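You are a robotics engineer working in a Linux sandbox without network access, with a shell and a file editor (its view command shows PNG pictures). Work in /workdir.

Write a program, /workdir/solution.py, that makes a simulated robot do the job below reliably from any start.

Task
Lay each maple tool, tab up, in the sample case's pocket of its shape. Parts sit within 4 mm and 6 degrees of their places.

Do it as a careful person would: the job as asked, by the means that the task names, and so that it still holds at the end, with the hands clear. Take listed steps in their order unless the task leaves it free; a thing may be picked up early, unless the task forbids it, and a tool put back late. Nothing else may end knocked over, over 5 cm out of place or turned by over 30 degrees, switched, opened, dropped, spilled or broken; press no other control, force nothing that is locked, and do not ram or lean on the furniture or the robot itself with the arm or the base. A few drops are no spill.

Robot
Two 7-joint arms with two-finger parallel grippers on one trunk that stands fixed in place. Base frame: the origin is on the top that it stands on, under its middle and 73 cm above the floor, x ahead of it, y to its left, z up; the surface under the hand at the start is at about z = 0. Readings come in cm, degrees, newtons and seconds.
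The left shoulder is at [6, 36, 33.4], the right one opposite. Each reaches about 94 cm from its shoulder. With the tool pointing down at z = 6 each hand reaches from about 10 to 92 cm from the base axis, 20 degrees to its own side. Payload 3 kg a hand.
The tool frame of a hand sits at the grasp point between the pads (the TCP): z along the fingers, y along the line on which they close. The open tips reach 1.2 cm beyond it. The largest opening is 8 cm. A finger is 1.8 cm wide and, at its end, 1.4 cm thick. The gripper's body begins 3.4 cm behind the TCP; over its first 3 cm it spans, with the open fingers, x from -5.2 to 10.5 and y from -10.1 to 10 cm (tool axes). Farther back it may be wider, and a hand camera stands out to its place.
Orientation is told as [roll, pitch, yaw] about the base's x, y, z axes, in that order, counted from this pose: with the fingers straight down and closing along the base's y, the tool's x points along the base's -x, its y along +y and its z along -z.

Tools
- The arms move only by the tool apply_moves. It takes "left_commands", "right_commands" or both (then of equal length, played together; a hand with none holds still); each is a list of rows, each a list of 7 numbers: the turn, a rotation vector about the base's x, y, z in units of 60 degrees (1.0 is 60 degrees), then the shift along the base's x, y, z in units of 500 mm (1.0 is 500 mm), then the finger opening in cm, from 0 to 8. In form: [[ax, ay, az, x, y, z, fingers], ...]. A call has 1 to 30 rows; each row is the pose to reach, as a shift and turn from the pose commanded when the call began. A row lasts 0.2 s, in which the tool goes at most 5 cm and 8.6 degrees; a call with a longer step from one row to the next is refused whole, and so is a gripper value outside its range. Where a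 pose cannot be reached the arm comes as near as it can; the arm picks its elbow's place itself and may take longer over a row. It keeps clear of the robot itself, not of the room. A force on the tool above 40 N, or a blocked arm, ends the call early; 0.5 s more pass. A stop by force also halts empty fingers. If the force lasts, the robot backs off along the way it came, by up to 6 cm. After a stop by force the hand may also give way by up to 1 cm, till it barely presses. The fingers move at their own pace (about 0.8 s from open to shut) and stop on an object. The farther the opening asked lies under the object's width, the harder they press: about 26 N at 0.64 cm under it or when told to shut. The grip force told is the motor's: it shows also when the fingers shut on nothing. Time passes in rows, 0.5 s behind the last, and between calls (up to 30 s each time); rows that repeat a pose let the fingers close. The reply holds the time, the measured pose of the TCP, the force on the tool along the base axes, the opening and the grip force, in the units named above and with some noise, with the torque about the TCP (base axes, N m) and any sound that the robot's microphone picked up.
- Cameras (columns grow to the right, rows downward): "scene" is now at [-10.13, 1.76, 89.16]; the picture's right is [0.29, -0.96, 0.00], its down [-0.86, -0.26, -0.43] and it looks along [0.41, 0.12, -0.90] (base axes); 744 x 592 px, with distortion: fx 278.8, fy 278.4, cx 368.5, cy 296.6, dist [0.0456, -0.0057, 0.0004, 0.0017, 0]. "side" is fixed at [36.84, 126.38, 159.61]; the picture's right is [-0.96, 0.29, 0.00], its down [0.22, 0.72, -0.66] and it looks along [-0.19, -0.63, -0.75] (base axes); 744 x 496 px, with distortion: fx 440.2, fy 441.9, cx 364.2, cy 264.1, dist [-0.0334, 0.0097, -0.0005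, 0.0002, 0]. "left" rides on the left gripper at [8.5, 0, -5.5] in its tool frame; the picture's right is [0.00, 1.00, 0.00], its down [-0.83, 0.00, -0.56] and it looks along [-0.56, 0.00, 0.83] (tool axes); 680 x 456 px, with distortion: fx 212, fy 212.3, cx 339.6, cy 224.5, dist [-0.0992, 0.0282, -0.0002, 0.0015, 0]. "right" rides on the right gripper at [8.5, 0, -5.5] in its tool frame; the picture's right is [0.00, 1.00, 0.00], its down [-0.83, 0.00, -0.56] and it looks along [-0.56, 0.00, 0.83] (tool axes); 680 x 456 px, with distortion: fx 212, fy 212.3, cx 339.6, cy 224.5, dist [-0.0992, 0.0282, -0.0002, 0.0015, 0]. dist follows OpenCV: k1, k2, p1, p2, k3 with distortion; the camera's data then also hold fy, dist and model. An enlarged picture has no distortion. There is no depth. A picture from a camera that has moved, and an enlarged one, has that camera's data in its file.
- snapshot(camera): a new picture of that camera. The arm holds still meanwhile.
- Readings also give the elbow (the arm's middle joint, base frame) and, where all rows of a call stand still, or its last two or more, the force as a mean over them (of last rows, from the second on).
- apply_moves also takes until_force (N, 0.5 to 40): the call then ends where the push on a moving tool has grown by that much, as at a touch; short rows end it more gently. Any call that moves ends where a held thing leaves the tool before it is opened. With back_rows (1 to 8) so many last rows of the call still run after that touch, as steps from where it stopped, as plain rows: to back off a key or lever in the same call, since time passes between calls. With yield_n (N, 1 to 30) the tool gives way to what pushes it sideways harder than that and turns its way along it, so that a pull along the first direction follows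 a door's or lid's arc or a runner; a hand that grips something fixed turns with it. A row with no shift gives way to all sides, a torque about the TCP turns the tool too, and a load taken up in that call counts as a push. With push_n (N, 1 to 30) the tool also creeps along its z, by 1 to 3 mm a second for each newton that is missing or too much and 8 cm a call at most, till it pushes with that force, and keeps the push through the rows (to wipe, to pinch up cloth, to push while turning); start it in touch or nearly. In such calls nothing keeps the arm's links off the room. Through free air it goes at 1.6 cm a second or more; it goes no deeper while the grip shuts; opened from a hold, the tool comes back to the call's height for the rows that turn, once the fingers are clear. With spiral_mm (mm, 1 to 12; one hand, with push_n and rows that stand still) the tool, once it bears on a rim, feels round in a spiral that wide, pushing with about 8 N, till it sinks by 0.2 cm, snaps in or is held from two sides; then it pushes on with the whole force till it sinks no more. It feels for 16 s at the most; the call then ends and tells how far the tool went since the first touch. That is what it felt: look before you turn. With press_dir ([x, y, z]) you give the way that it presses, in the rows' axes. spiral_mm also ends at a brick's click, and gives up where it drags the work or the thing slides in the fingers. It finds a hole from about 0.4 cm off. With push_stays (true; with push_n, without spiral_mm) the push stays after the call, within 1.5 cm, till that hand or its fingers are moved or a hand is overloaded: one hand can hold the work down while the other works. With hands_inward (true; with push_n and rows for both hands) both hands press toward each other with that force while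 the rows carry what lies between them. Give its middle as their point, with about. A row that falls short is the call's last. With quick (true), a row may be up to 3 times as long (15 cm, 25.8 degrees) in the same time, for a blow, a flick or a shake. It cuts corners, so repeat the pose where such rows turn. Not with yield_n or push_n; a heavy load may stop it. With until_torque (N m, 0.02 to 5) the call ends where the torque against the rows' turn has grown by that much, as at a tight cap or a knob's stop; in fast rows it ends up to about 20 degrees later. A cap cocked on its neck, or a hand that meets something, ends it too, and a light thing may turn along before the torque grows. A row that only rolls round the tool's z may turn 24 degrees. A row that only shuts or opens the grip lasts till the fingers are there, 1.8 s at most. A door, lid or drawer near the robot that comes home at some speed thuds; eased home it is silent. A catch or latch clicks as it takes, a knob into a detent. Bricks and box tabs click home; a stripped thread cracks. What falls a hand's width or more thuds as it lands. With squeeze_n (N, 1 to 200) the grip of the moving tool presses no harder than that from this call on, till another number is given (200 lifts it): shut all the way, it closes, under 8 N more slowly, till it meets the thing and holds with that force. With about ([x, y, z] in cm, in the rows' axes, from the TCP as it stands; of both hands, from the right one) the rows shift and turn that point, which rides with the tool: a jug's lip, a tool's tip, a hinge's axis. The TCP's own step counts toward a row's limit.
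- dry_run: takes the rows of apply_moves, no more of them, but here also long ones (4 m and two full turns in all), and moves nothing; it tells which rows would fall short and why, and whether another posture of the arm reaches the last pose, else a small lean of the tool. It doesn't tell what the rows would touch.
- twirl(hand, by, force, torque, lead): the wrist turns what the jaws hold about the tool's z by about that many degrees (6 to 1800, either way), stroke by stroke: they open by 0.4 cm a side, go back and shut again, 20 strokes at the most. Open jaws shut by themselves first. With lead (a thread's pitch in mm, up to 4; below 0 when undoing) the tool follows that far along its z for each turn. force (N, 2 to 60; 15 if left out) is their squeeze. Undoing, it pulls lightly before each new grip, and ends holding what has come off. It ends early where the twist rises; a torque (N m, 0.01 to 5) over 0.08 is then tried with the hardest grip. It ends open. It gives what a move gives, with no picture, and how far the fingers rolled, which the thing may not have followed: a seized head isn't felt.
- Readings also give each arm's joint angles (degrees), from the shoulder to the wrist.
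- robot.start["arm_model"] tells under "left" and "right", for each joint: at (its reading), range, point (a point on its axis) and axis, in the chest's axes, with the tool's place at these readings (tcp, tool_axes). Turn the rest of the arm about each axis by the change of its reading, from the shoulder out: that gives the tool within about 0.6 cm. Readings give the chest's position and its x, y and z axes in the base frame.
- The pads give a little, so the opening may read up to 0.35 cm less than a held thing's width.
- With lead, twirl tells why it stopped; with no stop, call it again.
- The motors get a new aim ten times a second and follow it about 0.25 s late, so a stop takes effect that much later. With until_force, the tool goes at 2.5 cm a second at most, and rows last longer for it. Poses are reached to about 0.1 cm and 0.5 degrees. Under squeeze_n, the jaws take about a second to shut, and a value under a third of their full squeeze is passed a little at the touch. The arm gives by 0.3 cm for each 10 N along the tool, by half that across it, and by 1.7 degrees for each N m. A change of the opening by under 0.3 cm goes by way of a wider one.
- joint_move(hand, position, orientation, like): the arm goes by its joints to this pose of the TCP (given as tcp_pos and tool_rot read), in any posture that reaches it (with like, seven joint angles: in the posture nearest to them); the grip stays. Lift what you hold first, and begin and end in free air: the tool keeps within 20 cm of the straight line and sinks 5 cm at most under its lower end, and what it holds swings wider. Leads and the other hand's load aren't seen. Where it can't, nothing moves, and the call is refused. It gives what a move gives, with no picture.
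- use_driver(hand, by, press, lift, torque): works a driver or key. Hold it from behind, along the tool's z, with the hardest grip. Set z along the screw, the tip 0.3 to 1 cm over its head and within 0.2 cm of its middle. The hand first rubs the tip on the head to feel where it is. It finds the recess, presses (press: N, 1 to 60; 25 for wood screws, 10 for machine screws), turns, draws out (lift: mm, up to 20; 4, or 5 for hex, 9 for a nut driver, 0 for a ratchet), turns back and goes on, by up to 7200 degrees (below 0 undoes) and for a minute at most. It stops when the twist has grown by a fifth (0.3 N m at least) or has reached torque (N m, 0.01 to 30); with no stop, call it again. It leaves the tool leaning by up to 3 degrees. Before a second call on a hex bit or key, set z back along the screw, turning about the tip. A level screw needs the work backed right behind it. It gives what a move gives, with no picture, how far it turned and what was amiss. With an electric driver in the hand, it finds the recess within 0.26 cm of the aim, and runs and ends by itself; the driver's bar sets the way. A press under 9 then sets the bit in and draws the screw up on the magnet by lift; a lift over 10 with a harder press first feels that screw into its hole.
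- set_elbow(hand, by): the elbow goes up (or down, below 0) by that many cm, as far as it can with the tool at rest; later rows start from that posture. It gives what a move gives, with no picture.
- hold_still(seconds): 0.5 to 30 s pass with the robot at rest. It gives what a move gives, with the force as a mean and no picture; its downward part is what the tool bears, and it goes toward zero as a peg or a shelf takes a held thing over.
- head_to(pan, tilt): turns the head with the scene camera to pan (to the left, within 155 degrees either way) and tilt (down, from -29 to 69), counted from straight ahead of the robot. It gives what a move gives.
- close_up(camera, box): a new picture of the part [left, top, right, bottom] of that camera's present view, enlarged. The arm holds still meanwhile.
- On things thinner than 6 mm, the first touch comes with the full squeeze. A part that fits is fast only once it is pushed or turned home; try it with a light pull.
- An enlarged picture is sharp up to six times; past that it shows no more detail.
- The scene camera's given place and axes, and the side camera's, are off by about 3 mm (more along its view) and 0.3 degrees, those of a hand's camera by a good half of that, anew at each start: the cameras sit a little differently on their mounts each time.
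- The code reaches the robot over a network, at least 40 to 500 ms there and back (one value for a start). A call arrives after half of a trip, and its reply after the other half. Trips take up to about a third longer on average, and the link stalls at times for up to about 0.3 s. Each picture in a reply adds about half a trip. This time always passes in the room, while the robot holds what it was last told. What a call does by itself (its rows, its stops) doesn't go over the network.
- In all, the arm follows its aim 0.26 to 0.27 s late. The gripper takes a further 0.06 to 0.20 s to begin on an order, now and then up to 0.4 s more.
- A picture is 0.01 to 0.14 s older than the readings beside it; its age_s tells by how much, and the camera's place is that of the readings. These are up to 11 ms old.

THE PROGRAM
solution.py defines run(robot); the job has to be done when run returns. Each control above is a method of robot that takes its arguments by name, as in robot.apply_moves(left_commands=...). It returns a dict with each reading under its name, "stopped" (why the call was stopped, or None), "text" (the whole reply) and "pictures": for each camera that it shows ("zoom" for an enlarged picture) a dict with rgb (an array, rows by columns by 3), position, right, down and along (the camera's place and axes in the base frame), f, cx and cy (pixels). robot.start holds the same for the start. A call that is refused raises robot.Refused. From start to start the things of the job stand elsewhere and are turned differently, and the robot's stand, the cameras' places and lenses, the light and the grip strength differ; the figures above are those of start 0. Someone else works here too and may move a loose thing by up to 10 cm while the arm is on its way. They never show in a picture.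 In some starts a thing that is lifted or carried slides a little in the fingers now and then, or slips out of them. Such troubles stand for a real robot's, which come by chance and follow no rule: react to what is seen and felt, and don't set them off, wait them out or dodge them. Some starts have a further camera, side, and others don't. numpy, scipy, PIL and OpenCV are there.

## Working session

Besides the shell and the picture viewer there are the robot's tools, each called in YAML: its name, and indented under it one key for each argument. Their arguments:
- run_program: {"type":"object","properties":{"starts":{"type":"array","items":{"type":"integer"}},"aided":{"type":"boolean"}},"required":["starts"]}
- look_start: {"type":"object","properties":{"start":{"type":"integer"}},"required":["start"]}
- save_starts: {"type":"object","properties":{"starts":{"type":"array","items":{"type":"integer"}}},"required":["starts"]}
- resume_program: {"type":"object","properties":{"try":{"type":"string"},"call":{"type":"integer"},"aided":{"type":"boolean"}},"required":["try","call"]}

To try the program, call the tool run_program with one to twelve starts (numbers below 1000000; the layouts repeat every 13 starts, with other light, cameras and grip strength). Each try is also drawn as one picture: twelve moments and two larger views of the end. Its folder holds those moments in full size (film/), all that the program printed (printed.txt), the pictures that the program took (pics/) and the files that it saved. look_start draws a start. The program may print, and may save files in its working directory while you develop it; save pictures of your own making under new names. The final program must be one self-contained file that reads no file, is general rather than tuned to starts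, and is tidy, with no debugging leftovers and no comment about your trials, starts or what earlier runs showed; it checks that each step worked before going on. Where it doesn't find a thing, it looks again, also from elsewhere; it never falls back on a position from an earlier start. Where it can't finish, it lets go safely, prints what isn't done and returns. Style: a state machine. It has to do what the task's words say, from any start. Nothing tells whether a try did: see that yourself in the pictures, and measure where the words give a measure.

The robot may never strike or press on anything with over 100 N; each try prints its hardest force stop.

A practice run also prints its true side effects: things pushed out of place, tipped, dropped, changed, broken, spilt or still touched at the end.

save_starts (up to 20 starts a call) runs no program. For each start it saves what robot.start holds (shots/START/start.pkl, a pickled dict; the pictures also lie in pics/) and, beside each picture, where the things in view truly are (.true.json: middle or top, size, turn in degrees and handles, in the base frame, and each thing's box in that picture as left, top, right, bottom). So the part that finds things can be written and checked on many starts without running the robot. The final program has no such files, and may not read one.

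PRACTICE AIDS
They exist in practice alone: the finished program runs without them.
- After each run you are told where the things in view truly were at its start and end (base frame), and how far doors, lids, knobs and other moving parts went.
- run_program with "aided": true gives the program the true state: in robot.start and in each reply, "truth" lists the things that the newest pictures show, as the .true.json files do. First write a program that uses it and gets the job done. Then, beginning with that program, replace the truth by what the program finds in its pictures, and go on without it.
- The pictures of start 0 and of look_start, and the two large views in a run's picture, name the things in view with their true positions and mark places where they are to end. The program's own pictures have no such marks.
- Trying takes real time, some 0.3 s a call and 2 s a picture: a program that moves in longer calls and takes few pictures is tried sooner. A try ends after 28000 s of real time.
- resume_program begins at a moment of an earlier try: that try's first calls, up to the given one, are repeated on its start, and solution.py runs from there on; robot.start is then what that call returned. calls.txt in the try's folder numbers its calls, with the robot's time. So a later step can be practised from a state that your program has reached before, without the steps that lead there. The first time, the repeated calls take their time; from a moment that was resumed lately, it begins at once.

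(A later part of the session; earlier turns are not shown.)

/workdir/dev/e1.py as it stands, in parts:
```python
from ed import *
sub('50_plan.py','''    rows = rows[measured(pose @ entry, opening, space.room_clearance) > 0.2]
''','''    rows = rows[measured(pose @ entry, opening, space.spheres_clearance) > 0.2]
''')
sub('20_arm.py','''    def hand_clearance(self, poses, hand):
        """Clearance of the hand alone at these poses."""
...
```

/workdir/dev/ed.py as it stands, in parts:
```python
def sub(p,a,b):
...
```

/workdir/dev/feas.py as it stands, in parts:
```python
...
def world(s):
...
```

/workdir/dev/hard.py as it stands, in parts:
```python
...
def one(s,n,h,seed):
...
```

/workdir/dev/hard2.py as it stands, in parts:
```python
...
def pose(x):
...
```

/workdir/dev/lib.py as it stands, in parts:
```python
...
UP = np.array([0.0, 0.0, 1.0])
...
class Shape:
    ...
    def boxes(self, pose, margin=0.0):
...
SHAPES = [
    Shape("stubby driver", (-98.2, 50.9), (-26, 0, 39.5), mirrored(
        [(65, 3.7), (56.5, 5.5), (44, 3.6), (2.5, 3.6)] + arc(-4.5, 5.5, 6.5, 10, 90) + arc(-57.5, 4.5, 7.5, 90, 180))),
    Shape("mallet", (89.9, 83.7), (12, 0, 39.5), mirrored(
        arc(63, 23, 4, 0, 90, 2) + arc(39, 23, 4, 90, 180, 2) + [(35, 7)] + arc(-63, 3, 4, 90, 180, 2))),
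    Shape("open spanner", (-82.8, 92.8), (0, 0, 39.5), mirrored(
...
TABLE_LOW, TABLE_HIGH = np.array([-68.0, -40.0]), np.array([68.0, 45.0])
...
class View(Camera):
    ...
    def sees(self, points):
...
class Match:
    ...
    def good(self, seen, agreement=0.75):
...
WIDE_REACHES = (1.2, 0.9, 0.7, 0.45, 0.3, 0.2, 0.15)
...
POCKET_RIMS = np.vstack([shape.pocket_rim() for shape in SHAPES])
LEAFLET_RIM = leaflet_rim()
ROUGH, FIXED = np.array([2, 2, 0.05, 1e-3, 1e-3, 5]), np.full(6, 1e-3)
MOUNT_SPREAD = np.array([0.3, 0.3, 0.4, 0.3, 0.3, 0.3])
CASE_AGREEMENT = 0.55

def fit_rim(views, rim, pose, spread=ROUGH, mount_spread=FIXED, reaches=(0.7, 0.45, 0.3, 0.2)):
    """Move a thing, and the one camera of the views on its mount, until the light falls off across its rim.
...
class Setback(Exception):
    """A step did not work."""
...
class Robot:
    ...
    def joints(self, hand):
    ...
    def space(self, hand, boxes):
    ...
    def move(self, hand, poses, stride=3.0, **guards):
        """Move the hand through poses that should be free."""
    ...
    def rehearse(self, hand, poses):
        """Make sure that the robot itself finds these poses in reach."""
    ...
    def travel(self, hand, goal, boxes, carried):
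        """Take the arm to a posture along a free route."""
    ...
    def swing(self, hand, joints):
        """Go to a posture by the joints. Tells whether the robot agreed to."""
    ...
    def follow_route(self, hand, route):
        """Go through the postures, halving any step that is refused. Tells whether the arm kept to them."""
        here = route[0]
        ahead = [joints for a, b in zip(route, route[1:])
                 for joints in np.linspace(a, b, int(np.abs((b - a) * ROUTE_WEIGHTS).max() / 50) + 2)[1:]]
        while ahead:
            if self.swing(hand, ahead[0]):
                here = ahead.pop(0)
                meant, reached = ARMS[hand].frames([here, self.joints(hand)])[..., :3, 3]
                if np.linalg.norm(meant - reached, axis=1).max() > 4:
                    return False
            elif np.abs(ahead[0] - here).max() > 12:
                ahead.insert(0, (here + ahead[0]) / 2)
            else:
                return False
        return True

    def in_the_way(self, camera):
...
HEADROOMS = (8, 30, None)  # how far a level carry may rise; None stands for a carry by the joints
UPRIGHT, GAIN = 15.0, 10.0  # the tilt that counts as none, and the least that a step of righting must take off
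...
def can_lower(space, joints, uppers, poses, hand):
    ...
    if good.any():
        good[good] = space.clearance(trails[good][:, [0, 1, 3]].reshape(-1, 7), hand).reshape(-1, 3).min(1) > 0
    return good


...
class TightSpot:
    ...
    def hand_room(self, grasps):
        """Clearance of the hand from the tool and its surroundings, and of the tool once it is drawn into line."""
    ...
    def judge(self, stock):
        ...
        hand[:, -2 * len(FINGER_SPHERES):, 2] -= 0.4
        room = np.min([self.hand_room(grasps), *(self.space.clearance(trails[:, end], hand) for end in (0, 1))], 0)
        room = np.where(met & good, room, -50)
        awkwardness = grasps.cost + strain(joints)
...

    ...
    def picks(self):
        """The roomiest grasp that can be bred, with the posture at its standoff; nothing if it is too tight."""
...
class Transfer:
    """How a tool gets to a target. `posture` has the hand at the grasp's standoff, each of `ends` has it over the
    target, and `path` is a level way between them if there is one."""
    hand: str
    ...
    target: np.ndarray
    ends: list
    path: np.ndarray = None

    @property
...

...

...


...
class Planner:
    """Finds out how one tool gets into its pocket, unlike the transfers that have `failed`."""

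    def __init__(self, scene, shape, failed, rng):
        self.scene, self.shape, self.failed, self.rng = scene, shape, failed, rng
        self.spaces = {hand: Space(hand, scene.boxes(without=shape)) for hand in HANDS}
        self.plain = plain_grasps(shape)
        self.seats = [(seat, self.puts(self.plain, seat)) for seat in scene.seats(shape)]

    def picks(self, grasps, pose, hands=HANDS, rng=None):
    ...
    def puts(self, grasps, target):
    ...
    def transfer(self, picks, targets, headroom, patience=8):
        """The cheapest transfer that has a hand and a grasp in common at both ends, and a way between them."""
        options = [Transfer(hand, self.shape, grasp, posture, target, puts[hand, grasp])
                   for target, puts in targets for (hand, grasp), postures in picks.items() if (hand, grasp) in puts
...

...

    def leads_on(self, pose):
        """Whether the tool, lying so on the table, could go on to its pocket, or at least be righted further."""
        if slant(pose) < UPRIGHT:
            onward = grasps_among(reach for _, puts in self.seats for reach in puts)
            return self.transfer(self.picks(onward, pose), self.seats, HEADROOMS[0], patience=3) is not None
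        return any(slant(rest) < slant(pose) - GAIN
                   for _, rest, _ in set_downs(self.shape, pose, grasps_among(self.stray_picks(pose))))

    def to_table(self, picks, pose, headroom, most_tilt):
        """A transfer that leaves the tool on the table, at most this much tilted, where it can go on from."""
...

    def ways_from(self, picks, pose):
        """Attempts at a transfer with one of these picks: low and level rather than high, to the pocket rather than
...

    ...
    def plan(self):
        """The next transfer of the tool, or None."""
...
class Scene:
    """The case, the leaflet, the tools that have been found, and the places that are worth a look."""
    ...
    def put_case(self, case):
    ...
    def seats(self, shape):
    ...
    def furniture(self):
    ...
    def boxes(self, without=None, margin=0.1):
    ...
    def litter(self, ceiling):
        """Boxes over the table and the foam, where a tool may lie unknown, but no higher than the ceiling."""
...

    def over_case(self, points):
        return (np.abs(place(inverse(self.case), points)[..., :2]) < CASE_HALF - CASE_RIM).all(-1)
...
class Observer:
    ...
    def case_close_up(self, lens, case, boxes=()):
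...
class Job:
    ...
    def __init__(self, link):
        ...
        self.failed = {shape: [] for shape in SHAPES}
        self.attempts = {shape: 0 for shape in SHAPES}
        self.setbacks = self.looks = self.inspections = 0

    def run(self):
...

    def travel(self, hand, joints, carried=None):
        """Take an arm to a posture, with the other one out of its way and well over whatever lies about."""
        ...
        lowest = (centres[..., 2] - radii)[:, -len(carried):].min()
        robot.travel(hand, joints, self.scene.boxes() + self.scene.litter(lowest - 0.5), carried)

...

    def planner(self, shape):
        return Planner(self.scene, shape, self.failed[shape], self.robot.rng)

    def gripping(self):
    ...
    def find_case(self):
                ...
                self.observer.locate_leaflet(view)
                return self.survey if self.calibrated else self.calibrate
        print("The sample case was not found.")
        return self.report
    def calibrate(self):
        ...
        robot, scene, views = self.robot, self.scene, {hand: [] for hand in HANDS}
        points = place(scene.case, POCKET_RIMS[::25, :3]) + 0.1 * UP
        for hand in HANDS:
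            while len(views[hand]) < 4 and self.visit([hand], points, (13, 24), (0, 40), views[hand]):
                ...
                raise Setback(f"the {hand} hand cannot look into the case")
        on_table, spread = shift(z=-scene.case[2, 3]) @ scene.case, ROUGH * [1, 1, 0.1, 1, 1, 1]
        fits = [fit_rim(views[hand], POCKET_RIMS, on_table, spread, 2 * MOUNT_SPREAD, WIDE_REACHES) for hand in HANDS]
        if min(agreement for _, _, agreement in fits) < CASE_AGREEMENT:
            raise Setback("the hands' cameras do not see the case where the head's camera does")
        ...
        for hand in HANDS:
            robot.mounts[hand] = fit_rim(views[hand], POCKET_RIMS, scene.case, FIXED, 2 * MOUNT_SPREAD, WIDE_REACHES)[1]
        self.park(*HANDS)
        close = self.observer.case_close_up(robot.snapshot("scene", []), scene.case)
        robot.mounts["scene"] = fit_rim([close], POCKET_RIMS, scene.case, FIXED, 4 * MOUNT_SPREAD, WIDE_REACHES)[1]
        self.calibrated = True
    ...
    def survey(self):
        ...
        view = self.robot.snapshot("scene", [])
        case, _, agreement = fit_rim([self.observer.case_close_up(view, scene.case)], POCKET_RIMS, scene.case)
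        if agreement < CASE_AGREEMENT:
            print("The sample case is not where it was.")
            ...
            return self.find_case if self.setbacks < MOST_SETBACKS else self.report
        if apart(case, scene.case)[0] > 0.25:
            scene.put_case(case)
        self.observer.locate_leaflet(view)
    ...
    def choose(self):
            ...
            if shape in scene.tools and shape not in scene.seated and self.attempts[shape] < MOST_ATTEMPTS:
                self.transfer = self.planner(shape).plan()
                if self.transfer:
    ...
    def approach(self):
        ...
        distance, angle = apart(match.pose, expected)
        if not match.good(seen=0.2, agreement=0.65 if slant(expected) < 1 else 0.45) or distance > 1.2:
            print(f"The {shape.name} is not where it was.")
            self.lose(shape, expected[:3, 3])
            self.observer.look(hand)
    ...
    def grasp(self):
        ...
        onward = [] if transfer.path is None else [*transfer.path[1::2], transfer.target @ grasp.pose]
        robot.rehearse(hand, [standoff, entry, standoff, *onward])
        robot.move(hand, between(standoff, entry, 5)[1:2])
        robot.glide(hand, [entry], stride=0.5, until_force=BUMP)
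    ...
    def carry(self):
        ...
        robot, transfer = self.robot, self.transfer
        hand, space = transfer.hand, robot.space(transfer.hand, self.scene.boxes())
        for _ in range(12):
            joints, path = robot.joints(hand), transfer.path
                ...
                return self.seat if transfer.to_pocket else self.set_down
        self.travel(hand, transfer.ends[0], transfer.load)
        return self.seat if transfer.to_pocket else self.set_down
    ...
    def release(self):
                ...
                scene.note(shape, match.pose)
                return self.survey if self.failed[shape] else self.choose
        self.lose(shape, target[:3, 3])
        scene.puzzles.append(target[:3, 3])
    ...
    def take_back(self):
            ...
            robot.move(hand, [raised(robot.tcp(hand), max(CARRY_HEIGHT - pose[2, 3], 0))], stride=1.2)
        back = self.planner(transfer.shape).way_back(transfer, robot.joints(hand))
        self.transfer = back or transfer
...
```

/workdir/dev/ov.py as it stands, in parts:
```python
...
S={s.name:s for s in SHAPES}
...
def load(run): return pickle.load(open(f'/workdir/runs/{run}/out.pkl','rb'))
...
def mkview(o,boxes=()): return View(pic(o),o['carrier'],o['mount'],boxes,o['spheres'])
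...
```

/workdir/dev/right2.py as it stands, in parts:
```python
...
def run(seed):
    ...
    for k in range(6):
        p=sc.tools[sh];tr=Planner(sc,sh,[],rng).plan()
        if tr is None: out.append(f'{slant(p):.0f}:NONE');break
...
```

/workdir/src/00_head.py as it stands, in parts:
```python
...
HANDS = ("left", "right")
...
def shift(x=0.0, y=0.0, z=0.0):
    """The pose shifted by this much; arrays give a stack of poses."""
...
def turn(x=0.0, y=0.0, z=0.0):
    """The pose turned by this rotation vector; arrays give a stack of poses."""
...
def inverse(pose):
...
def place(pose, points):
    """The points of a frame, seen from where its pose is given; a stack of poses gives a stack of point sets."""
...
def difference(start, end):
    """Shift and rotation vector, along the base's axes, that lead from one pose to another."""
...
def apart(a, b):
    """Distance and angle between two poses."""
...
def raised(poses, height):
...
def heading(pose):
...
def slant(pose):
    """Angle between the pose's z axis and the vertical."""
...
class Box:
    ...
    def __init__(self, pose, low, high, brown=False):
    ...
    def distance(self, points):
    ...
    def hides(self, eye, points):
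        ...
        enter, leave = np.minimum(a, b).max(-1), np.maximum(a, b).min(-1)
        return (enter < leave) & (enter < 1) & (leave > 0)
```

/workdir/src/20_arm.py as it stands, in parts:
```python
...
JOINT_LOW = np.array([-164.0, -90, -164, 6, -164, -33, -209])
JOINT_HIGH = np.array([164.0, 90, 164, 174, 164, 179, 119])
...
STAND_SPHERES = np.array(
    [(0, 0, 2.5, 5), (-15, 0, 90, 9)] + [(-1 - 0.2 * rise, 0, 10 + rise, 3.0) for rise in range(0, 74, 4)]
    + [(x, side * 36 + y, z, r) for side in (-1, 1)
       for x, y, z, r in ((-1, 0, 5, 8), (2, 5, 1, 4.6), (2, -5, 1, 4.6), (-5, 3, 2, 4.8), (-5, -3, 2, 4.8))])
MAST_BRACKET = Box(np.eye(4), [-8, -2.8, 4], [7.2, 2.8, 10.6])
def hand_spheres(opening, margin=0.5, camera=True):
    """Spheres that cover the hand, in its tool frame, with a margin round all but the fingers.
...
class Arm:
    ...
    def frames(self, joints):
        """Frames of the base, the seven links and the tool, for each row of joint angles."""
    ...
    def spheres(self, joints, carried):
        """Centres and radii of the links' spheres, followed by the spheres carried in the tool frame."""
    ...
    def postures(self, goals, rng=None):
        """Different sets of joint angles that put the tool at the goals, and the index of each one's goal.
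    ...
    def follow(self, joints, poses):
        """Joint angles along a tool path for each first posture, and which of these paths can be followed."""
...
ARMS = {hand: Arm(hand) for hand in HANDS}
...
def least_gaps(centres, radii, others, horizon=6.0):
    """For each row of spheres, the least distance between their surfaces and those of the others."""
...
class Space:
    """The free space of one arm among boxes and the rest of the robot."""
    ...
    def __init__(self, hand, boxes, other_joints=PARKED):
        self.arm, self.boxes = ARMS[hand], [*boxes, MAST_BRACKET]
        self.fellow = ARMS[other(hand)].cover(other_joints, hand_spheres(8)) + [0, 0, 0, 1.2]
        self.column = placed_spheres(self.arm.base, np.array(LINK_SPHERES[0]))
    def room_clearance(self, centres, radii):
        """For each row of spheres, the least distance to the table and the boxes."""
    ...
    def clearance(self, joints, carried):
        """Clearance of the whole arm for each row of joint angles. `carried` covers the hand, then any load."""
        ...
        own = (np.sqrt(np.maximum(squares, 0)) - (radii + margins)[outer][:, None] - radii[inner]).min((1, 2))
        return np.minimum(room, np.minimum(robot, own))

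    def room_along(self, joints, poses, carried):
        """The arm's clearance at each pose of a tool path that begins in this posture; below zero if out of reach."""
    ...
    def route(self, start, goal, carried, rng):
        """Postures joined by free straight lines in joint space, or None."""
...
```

```bash
cd /workdir/dev; export OMP_NUM_THREADS=1 OPENBLAS_NUM_THREADS=1; cat > y8.py <<'E'
from ov import *
for run in('026_start27','026_start35','026_start36','026_start38'):
    O=load(run);E=[];prev=None
    for i,o in enumerate(O):
        if o['tag']=='seat':
            first=prev!='seat';sh=S[o['shape']];sc=Scene();sc.case=o['case'];sc.tools={S[n]:p for n,p in o['tools'].items()}
            v=mkview(o,sc.boxes()+sh.boxes(o['carrier']@o['held'],0.15))
            c,_,ag=fit_rim([v],POCKET_RIMS,sc.case)
            e=err=difference(sc.case@sh.seats[0],c@sh.seats[0]);n=v.sees(place(sc.case,POCKET_RIMS[:,:3])+.1*UP).sum()
            E.append((first,o['call'],*e[0],e[1][2],ag,n))
        prev=o['tag']
    E=np.array(E,float)
    for tag,m in(('hover',(E[:,0]==1)&(E[:,1]<(568 if '27' in run else 1e4))),('low',(E[:,0]==0)&(E[:,1]<(568 if '27' in run else 1e4))),('moved',E[:,1]>(568 if '27' in run else 1e4))):
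        if m.any(): print(run,tag,m.sum(),'mean',E[m,2:].mean(0),'sd',E[m,2:6].std(0),'max',np.abs(E[m,2:6]).max(0),'min',E[m,6:].min(0))
E
python y8.py
```

```text
026_start27 hover 9 mean [ -0.     0.03   0.01   0.04   0.84 223.44] sd [0.04 0.05 0.01 0.08] max [0.08 0.09 0.05 0.19] min [ 0.25 25.  ]
026_start27 low 9 mean [  0.01   0.03   0.02   0.05   0.8  200.89] sd [0.05 0.04 0.01 0.14] max [0.11 0.08 0.04 0.34] min [ 0.23 25.  ]
026_start27 moved 35 mean [  0.19  -0.09   0.01   0.47   0.78 130.23] sd [0.05 0.06 0.01 0.2 ] max [0.24 0.24 0.03 0.98] min [0.01 2.  ]
026_start35 hover 13 mean [ -0.01  -0.02   0.01  -0.     0.81 213.  ] sd [0.06 0.07 0.01 0.16] max [0.1  0.14 0.04 0.28] min [ 0.17 16.  ]
026_start35 low 13 mean [ -0.01  -0.02   0.01   0.04   0.76 187.38] sd [0.05 0.05 0.01 0.15] max [0.09 0.12 0.03 0.33] min [ 0.14 13.  ]
026_start36 hover 13 mean [  0.01  -0.03   0.01  -0.01   0.84 186.77] sd [0.01 0.04 0.01 0.13] max [0.02 0.13 0.02 0.27] min [ 0.13 13.  ]
026_start36 low 14 mean [  0.     0.     0.01   0.06   0.77 147.07] sd [0.02 0.03 0.01 0.22] max [0.03 0.06 0.03 0.58] min [ 0.11 13.  ]
026_start38 hover 13 mean [  0.03  -0.04   0.01  -0.02   0.87 191.46] sd [0.05 0.1  0.01 0.12] max [0.1  0.3  0.02 0.25] min [ 0.12 16.  ]
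026_start38 low 13 mean [  0.01  -0.03   0.01   0.02   0.76 171.85] sd [0.06 0.08 0.02 0.08] max [0.1  0.27 0.06 0.23] min [ 0.13 13.  ]
```

```bash
cd /workdir/dev; export OMP_NUM_THREADS=1 OPENBLAS_NUM_THREADS=1; cat > /tmp/e3.py <<'E'
import sys; sys.path.insert(0,'/workdir/dev')
from ed import *
# calibrate
sub('60_job.py','''        points = place(scene.case, POCKET_RIMS[::25, :3]) + 0.1 * UP
''','''        scene.put_case(raised(scene.case, -scene.case[2, 3]))
        points = place(scene.case, POCKET_RIMS[::25, :3]) + 0.1 * UP
''')
sub('60_job.py','''        on_table, spread = shift(z=-scene.case[2, 3]) @ scene.case, ROUGH * [1, 1, 0.1, 1, 1, 1]
        fits = [fit_rim(views[hand], POCKET_RIMS, on_table, spread, 2 * MOUNT_SPREAD, WIDE_REACHES) for hand in HANDS]
''','''        fits = [fit_rim(views[hand], POCKET_RIMS, scene.case, ON_TABLE, MOUNT_SPREAD, WIDE_REACHES) for hand in HANDS]
''')
sub('60_job.py','FIXED, 2 * MOUNT_SPREAD, WIDE','FIXED, MOUNT_SPREAD, WIDE')
sub('60_job.py','FIXED, 4 * MOUNT_SPREAD, WIDE','FIXED, 2 * MOUNT_SPREAD, WIDE')
sub('30_vision.py','''ROUGH, FIXED = np.array([2, 2, 0.05, 1e-3, 1e-3, 5]), np.full(6, 1e-3)
MOUNT_SPREAD = np.array([0.3, 0.3, 0.4, 0.3, 0.3, 0.3])
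''','''ROUGH, ON_TABLE = np.array([2, 2, 0.05, 1e-3, 1e-3, 5]), np.array([2, 2, 0.005, 1e-3, 1e-3, 5])
FIXED, MOUNT_SPREAD = np.full(6, 1e-3), np.array([0.6, 0.6, 0.8, 0.6, 0.6, 0.6])
''')
# survey
sub('60_job.py','''        case, _, agreement = fit_rim([self.observer.case_close_up(view, scene.case)], POCKET_RIMS, scene.case)
''','''        case, _, agreement = fit_rim([self.observer.case_close_up(view, scene.case)], POCKET_RIMS, scene.case, ON_TABLE)
''')
sub('60_job.py','''        if apart(case, scene.case)[0] > 0.25:
''','''        if np.greater(apart(case, scene.case), (0.08, 0.3)).any():
''')
sub('60_job.py','''                return self.survey if self.failed[shape] else self.choose
''','''                return self.survey
''')
# poor light
sub('60_job.py','''        if not match.good(seen=0.2, agreement=0.65 if slant(expected) < 1 else 0.45) or distance > 1.2:
            print(f"The {shape.name} is not where it was.")
''','''        found_twice = shape in self.doubted and apart(self.doubted[shape], expected)[0] < 0.6  # it lies in poor light
        if not match.good(0.2, agreement=0.35 if found_twice else 0.65 if slant(expected) < 1 else 0.45) or distance > 1.2:
            print(f"The {shape.name} is not where it was.")
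            self.doubted[shape] = expected
''')
sub('60_job.py','''        if not match.good(0.2, agreement=0.35 if found_twice else 0.65 if slant(expected) < 1 else 0.45) or distance > 1.2:
''','''        agreement = 0.35 if found_twice else 0.65 if slant(expected) < 1 else 0.45
        if not match.good(seen=0.2, agreement=agreement) or distance > 1.2:
''')
sub('60_job.py','''        self.attempts = {shape: 0 for shape in SHAPES}
''','''        self.attempts = {shape: 0 for shape in SHAPES}
        self.doubted = {}  # where a hand has last looked for each tool in vain
''')
# links near things
sub('60_job.py','''        robot.rehearse(hand, [standoff, entry, standoff, *onward])
''','''        space, links_only = robot.space(hand, scene.furniture()), hand_spheres(0)[:0]
        if space.link_room(robot.joints(hand), [standoff, entry]) < -0.4:
            raise Setback(f"the {hand} arm would come too near to something")
        robot.rehearse(hand, [standoff, entry, standoff, *onward])
''')
sub('60_job.py','''        space, links_only = robot.space(hand, scene.furniture()), hand_spheres(0)[:0]
        if space.link_room(robot.joints(hand), [standoff, entry]) < -0.4:
''','''        trail = ARMS[hand].follow(robot.joints(hand), [standoff, entry])[0][0]
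        if robot.space(hand, scene.furniture()).link_room(trail).min() < -0.5:
''')
sub('20_arm.py','''    def room_along(self''','''    def link_room(self, joints):
        """Clearance of the links from the room, less how far they stray as the robot shuns the ends of its joints."""
        centres, radii = self.arm.spheres(joints, np.zeros((0, 4)))
        moving = (self.arm.sphere_link >= 2) & (self.arm.sphere_link < 7)
        spare = np.minimum(joints - JOINT_LOW, JOINT_HIGH - joints)[:, [0, 2, 4, 5, 6]].min(1)
        return self.room_clearance(centres[:, moving], radii[moving] + self.LINK_MARGIN) - np.maximum(16 - spare, 0) / 5

    def room_along(self''')
sub('50_plan.py','''        room = np.min([self.hand_room(grasps), *(self.space.clearance(trails[:, end], hand) for end in (0, 1))], 0)
''','''        room = np.min([self.hand_room(grasps), self.space.link_room(trails[:, 1]) - 0.3,
                       *(self.space.clearance(trails[:, end], hand) for end in (0, 1))], 0)
''')
sub('50_plan.py','''        good[good] = space.clearance(trails[good][:, [0, 1, 3]].reshape(-1, 7), hand).reshape(-1, 3).min(1) > 0
''','''        stages = trails[good][:, [0, 1, 3]].reshape(-1, 7)
        good[good] = np.minimum(space.clearance(stages, hand), space.link_room(stages)).reshape(-1, 3).min(1) > 0
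''')
# short refused steps
sub('40_robot.py','''            if self.swing(hand, ahead[0]):
                here = ahead.pop(0)
                meant, reached = ARMS[hand].frames([here, self.joints(hand)])[..., :3, 3]
                if np.linalg.norm(meant - reached, axis=1).max() > 4:
                    return False
            elif np.abs(ahead[0] - here).max() > 12:
                ahead.insert(0, (here + ahead[0]) / 2)
            else:
                return False
        return True
''','''            if not self.swing(hand, ahead[0]):
                if np.abs(ahead[0] - here).max() > 12:
                    ahead.insert(0, (here + ahead[0]) / 2)
                    continue
                self.move(hand, ARMS[hand].frames(np.linspace(here, ahead[0], 4)[1:])[:, 8], stride=1.5)
            here = ahead.pop(0)
            meant, reached = ARMS[hand].frames([here, self.joints(hand)])[..., :3, 3]
            if np.linalg.norm(meant - reached, axis=1).max() > 4:
                return False
        return True
''')
sub('40_robot.py','''        """Go through the postures, halving any step that is refused. Tells whether the arm kept to them."""
''','''        """Go through the postures. A step that is refused is halved, or made in rows if it is short.

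        Tells whether the arm kept to the route."""
''')
# bounds
sub('00_head.py','''        return (enter < leave) & (enter < 1) & (leave > 0)
''','''        return (enter < leave) & (enter < 1) & (leave > 0)


class Bounds(Box):
    """The space that a carried tool has to stay in."""
''')
sub('20_arm.py','''        self.arm, self.boxes = ARMS[hand], [*boxes, MAST_BRACKET]
''','''        self.arm, self.bounds = ARMS[hand], [box for box in boxes if isinstance(box, Bounds)]
        self.boxes = [box for box in (*boxes, MAST_BRACKET) if box not in self.bounds]
''')
sub('20_arm.py','''        return np.minimum(room, np.minimum(robot, own))
''','''        within = [-bounds.distance(centres[:, link == 9].mean(1)) for bounds in self.bounds if link[-1] == 9]
        return np.min([room, robot, own, *within], 0)
''')
sub('55_scene.py','''    def over_case(self''','''    def bounds(self, pose):
        """Where a tool that starts at this pose may be carried, so that it lands on the table should it slip."""
        local = place(inverse(self.case), pose[:3, 3])[:2]
        low, high = np.minimum(TABLE_LOW + 8, local - 3), np.maximum(TABLE_HIGH - [8, 0], local + 3)
        return Bounds(self.case, [*low, -10], [*high, 45])

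    def over_case(self''')
sub('50_plan.py','''    target, and `path` is a level way between them if there is one."""''','''    target, and `path` is a level way between them if there is one. The tool stays within the `bounds`."""''')
sub('50_plan.py','''    ends: list
''','''    ends: list
    bounds: list
''')
sub('50_plan.py','''    def __init__(self, scene, shape, failed, rng):
        self.scene, self.shape, self.failed, self.rng = scene, shape, failed, rng
        self.spaces = {hand: Space(hand, scene.boxes(without=shape)) for hand in HANDS}
''','''    def __init__(self, scene, shape, failed, bounds, rng):
        self.scene, self.shape, self.failed, self.bounds, self.rng = scene, shape, failed, bounds, rng
        self.spaces = {hand: Space(hand, scene.boxes(without=shape) + bounds) for hand in HANDS}
''')
sub('50_plan.py','posture, target, puts[hand, grasp])','posture, target, puts[hand, grasp], self.bounds)')
sub('50_plan.py','''    def leads_on(self''','''    def spots_near(self, pose, count=60):
        """Free poses on the table, drawn at random, a little way from this one."""
        x, y, yaw = self.rng.normal(size=(3, 10 * count)) * [[8], [8], [40]]
        spots = shift(pose[0, 3] + x, pose[1, 3] + y) @ turn(z=heading(pose) + yaw)
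        rims = place(spots, self.shape.spheres[:, :3])
        free = np.min([box.distance(rims).min(1) for box in self.spaces["left"].boxes], 0) > 1.7
        free &= least_gaps(rims, self.shape.spheres[:, 3], STAND_SPHERES) > 1
        return spots[free & (self.scene.bounds(pose).distance(spots[:, :3, 3]) < -3)][:count]

    def leads_on(self''')
sub('50_plan.py','''    def ways_from(self''','''    def hop(self, picks, pose):
        """A short, level transfer out of a nook, to where another grasp can take the tool further."""
        for spot in self.spots_near(pose):
            first = self.transfer(picks, [(spot, picks)], HEADROOMS[0], patience=3)
            if first and (self.leads_on(spot) or self.to_table(self.picks(self.plain, spot), spot, HEADROOMS[0])):
                first.ends = list(ARMS[first.hand].follow(first.posture, first.path)[0][:, -1])
                return first
        return None

    def ways_from(self''')
sub('50_plan.py','def to_table(self, picks, pose, headroom, most_tilt):','def to_table(self, picks, pose, headroom, most_tilt=UPRIGHT):')
sub('50_plan.py','''            if slant(pose) < UPRIGHT:
                seats = [''','''            if slant(pose) < UPRIGHT:
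                if headroom is None:
                    yield self.hop(picks, pose)
                seats = [''')
sub('60_job.py','''    def planner(self, shape):
        return Planner(self.scene, shape, self.failed[shape], self.robot.rng)
''','''    def planner(self, shape, pose):
        """A planner for the tool at this pose. Only as a last resort may it carry the tool past the table's edge."""
        bounds = [self.scene.bounds(pose)] if self.inspections < 2 else []
        return Planner(self.scene, shape, self.failed[shape], bounds, self.robot.rng)
''')
sub('60_job.py','self.planner(shape).plan()','self.planner(shape, scene.tools[shape]).plan()')
sub('60_job.py','self.planner(transfer.shape).way_back','self.planner(transfer.shape, pose).way_back')
sub('60_job.py','''robot.space(transfer.hand, self.scene.boxes())
        for _ in range(12):''','''robot.space(transfer.hand, self.scene.boxes() + transfer.bounds)
        for _ in range(12):''')
sub('60_job.py','self.travel(hand, transfer.ends[0], transfer.load)','self.travel(hand, transfer.ends[0], transfer.load, transfer.bounds)')
sub('60_job.py','def travel(self, hand, joints, carried=None):','def travel(self, hand, joints, carried=None, bounds=()):')
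sub('60_job.py','self.scene.boxes() + self.scene.litter(lowest - 0.5), carried)','[*self.scene.boxes(), *self.scene.litter(lowest - 0.5), *bounds], carried)')
E
python /tmp/e3.py; python build.py; awk 'length>120{print FILENAME": "FNR": "$0}' ../src/*.py; sed -i 's/Planner(sc,sh,\[\],rng)/Planner(sc,sh,[],[sc.bounds(sc.tools[sh])],rng)/' feas.py right2.py hard.py; grep -n "Planner(" *.py | grep -v "lib.py\|sc.bounds" | cut -c1-120; (timeout 560 python feas.py 5 > /tmp/f5 2>&1 & timeout 560 python feas.py 10 >/tmp/f10 2>&1; wait); cat /tmp/f5 /tmp/f10 | tr -s ' '
```

```text
right.py:40:        p=sc.tools[sh];tr=Planner(sc,sh,[],rng).plan()
t16.py:9:        p=sc.tools[sh]=lying(sh,d,*xy,yaw);P=Planner(sc,sh,[],rng);G=stray_grasps(sh,p,P.spaces['left'],rng);pk
y3.py:18:    P=Planner(sc,sh,[],rng);print(name)
5 mallet [ 5.3 22.1] -143 NONE 111.3
5 open spanner [ 24.5 -34.5] 113 right 6.3 10.2 [ 13. 2. -2. 167. -10. 51. -3.] [36.8 3.3] 0.9
5 magnifier [ 8.9 -60.2] 179 right 5.5 7.3 [-56. 3. -31. 163. 5. 45. -0.] [23.6 6. ] 1.0
5 plumb bob [23. 34.1] 173 left 5.1 9.3 [ 7. -0. -0. 167. -0. 53. -0.] [26. -4.7] 0.6
5 dusting brush [ 1.9 -20.4] 139 left 4.4 9.4 [-16. -61. 113. 122. 74. 57. 12.] stage [ -1.2 -18. ] 148.5
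5 dusting brush [ -1.2 -18. ] 153 left 7.2 8.8 [ 72. 27. 21. 129. 144. 23. 8.] stage [38. 41.9] 16.7
5 dusting brush [38. 41.9] 86 left 1.7 3.1 [-21. 3. 12. 163. 47. 26. 33.] [ 25.3 -15.5] 1.0
10 stubby driver [ 2.5 -15.2] -71 left 3.0 4.8 [ 26. 56. 66. 124. -56. 58. 65.] stage [ 23.9 -19.5] 157.7
10 stubby driver [ 23.9 -19.5] 167 left 4.8 10.4 [ 70. 31. -0. 117. 0. 33. -33.] [37.6 29.8] 0.5
10 mallet [22.3 46.4] -19 left 7.2 13.4 [-50. 9. 4. 160. 22. 60. 6.] stage [11.6 65.2] 0.4
10 mallet [11.6 65.2] 126 left 5.5 6.9 [-67. 7. -7. 156. -25. 44. -16.] [40.9 11. ] 0.4
10 open spanner [14. -1.9] -95 left 3.0 3.3 [ 78. 9. 0. 158. 0. 13. -107.] stage [ 14.8 -11.9] 0.7
10 open spanner [ 14.8 -11.9] -34 left 5.6 11.0 [ 32. 30. 47. 131. -44. 44. -191.] [41.8 28.3] 1.0
10 ring spanner [ 2.8 53.5] 158 left 4.2 8.5 [-93. 6. -29. 166. 35. 58. 3.] [33.6 29.9] 0.7
10 angle key [ 34.1 -31.2] 162 right 4.2 11.1 [ 15. -4. -9. 170. -139. 19. -19.] [23.8 30.5] 0.6
```

```bash
cd /workdir/dev; export OMP_NUM_THREADS=1 OPENBLAS_NUM_THREADS=1; cat > prof.py <<'E'
from feas import *
import lib
LOG=[]
def timed(cls,name,desc):
    f=getattr(cls,name)
    def g(self,*a,**k):
        t=time.time();timed.depth+=1;r=f(self,*a,**k);timed.depth-=1
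        if timed.depth==0: LOG.append(f'{desc(a,r)}:{time.time()-t:.0f}s')
        return r
    setattr(cls,name,g)
timed.depth=0
timed(Planner,'transfer',lambda a,r:f'direct{a[2]}{"+" if r else ""}')
timed(Planner,'to_table',lambda a,r:f'table{a[2]}{"+" if r else ""}')
timed(Planner,'hop',lambda a,r:f'hop{"+" if r else ""}')
timed(Planner,'picks',lambda a,r:f'picks={len(r)}')
timed(TightSpot,'picks',lambda a,r:f'tight={[q[0].round().astype(int).tolist() for q in r.values()]}')
if __name__=='__main__':
  s,name=int(sys.argv[1]),sys.argv[2]
  for seed in range(int(sys.argv[3])):
    sc=world(s);sh=S[name];rng=np.random.default_rng(seed)
    for o in SHAPES:
        if o is not sh: sc.tools[o]=sc.seats(o)[0]
    LOG.clear();tr=Planner(sc,sh,[],[sc.bounds(sc.tools[sh])],rng).plan();print(s,name,*LOG,tr and (tr.hand,tr.target[:2,3]),flush=True)
E
(timeout 570 python prof.py 5 mallet 3 > /tmp/f5 2>&1 & (timeout 280 python prof.py 5 'dusting brush' 1; timeout 280 python prof.py 10 'stubby driver' 1) >/tmp/f10 2>&1; wait); cat /tmp/f5 /tmp/f10 | tr -s ' '
```

```text
5 mallet picks=6:0s direct8:0s table8+:1s ('left', array([32.4, 31.7]))
5 mallet picks=6:0s direct8:0s table8+:2s ('left', array([32.4, 31.1]))
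5 mallet picks=6:0s direct8:0s table8+:2s ('left', array([38.6, 45.1]))
5 dusting brush picks=2:0s direct8:0s table8:9s direct30:0s table30:6s hop:46s directNone:0s tableNone:63s tight=[[24, 76, 75, 120, -80, 69, 99]]:8s tight=[[126, 10, -8, 163, -14, 58, -4]]:7s direct8:0s table8:3s direct30:0s table30:3s hop+:27s ('left', array([ 7.1, -15.7]))
10 stubby driver picks=6:0s direct8:0s table8:10s direct30:0s table30:9s hop+:7s ('left', array([ 3.8, -13.5]))
```

```bash
cd /workdir/dev; export OMP_NUM_THREADS=1 OPENBLAS_NUM_THREADS=1; cat > bench.py <<'E'
"""random tools at the awkward places of the layouts: python bench.py first last"""
from prof import *
W=[world(s) for s in range(13)]
def gap(sc,sh,p):
    pts=place(p,sh.skin[:,:3]);return min(min(b.distance(pts).min() for b in sc.furniture()+[MAST_BRACKET]),least_gaps(pts[None],np.zeros(len(pts)),STAND_SPHERES,20)[0])
spots=[]
for s,sc in enumerate(W):
    for sh,p in sc.tools.items():
        x,y=p[:2,3];l=place(inverse(sc.case),p[:3,3])
        if np.hypot(x,y)<26 or np.hypot(x-6,abs(y)-36)<20 or (l[1]>13 and abs(l[0])<26) or gap(sc,sh,p)<2.5: spots.append((s,x,y,gap(sc,sh,p)))
def case(n):
    rng=np.random.default_rng(n)
    while True:
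        s,x,y,_=spots[n%len(spots)];sc=copy.copy(W[s]);sh=SHAPES[rng.integers(13)];p=shift(x+rng.normal(),y+rng.normal())@turn(z=rng.uniform(0,360))
        if gap(sc,sh,p)>1.0: break
    sc.tools={o:sc.seats(o)[0] for o in SHAPES};sc.tools[sh]=p;return s,sc,sh,rng
if __name__=='__main__':
  if len(sys.argv)<2: print(len(spots),np.sort([g for *_,g in spots]).round(1))
  else:
    for n in eval(sys.argv[1]):
        s,sc,sh,rng=case(n);p=sc.tools[sh];t0=time.time();story=[];ok='LOOP'
        for k in range(5):
            LOG.clear();tr=Planner(sc,sh,[],[sc.bounds(sc.tools[sh])],rng).plan()
            if tr is None: ok='NONE';story.append(' '.join(l for l in LOG if l.startswith(('picks','tight'))));break
            story.append(('T' if any(l.startswith('tight') for l in LOG) else '')+LOG[-1].split('+')[0]);sc.tools[sh]=tr.target
            if tr.to_pocket: ok='ok';break
        print(n,ok,s,sh.name,p[:2,3],round(heading(p)),round(time.time()-t0),*story,flush=True)
E
python bench.py; nohup python bench.py 'range(0,120,2)' > /tmp/b0 2>&1 & nohup python bench.py 'range(1,120,2)' > /tmp/b1 2>&1 & sleep 560; cat /tmp/b0 /tmp/b1 | wc -l
```

```text
66 [ 0.6  1.2  1.4  1.5  1.5  1.6  1.7  2.   2.   2.1  2.1  2.3  2.3  2.5  2.5  3.   3.   3.1  3.1  3.1  3.1  3.2  3.4  3.5  3.8  3.8  3.9  4.1  4.3
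  4.4  4.6  4.6  4.8  4.8  5.   5.1  5.4  5.6  5.7  5.8  5.8  6.3  6.5  6.6  7.2  7.4  7.4  7.5  8.1  8.2  8.5  8.5  8.7  8.7  9.   9.1  9.6  9.6
  9.7  9.8  9.8 11.5 11.6 11.9 12.8 13.9]
118
```

```bash
sleep 500; cat /tmp/b0 /tmp/b1 | wc -l;  cat /tmp/b0 /tmp/b1 | grep -v " ok .* [0-9]\{1,2\} \(table8 \)\?direct[0-9]*$" | tr -s ' ' | cut -c1-200
```

```text
120
8 ok 1 dusting brush [12.9 -4.5] -76 28 Ttable8 direct8
10 ok 1 pocket level [58.3 -5.2] 54 26 Ttable8 direct8
16 ok 3 plumb bob [ 8.7 22. ] 125 32 Thop table8 table8 direct8
22 ok 4 pocket level [19.7 26.3] -125 24 Ttable8 direct8
28 ok 5 clamp [ 2. -20.6] 12 56 Thop direct8
36 ok 7 tape measure [12.1 25.6] 118 28 Ttable8 direct8
52 ok 9 clamp [ 50.3 -18.8] 143 65 TdirectNone
70 ok 1 clamp [ 3.6 21. ] -13 19 Ttable8 direct8
76 ok 1 plumb bob [60.8 -3.4] -100 22 Ttable8 direct8
82 ok 3 dusting brush [ 9.1 22.1] -7 23 Ttable8 direct8
84 ok 3 clamp [57.4 26.5] 82 24 Ttable8 direct8
88 ok 4 magnifier [20.4 26.5] -112 19 Tdirect8
94 ok 5 stubby driver [ 2.4 -21.1] 16 47 tableNone direct8
102 ok 7 tape measure [15.2 26.4] 107 45 TtableNone direct8
108 ok 8 angle key [ 6.5 22.4] 44 19 Ttable8 direct8
118 ok 9 tape measure [ 50.5 -19.4] 78 25 Ttable8 direct8
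5 ok 1 clamp [ 20.6 -36.8] 103 27 Ttable8 direct8
7 ok 1 try square [19. 29.3] 81 25 Ttable8 direct8
9 NONE 1 tape measure [ 53. -27.] -80 65 picks=0:0s tight=[]:11s tight=[]:54s
19 ok 4 plumb bob [ 12.8 -21.4] 22 21 Tdirect8
37 ok 7 open spanner [54.3 38.7] -107 20 Ttable8 direct8
41 ok 8 clamp [ 12.2 -21.5] -62 28 Ttable8 direct8
45 ok 8 try square [16.9 24.2] -68 30 Tdirect8
47 ok 9 mallet [11.9 21.7] 37 33 Ttable8 direct8
51 ok 9 pliers [55.5 7.8] 80 87 Ttable30 direct8
69 ok 1 stubby driver [ 11.9 -48.2] -95 11 Ttable8 direct8
75 ok 1 clamp [ 53.2 -24.9] -114 89 TtableNone direct8
107 ok 8 mallet [ 10. -21.5] -95 5 table30 direct8
111 ok 8 magnifier [16.7 24.2] -123 22 Tdirect8
113 ok 9 ring spanner [12.3 23.5] -140 24 Ttable8 direct8
117 ok 9 mallet [57. 6.3] 130 33 Ttable8 direct8
```

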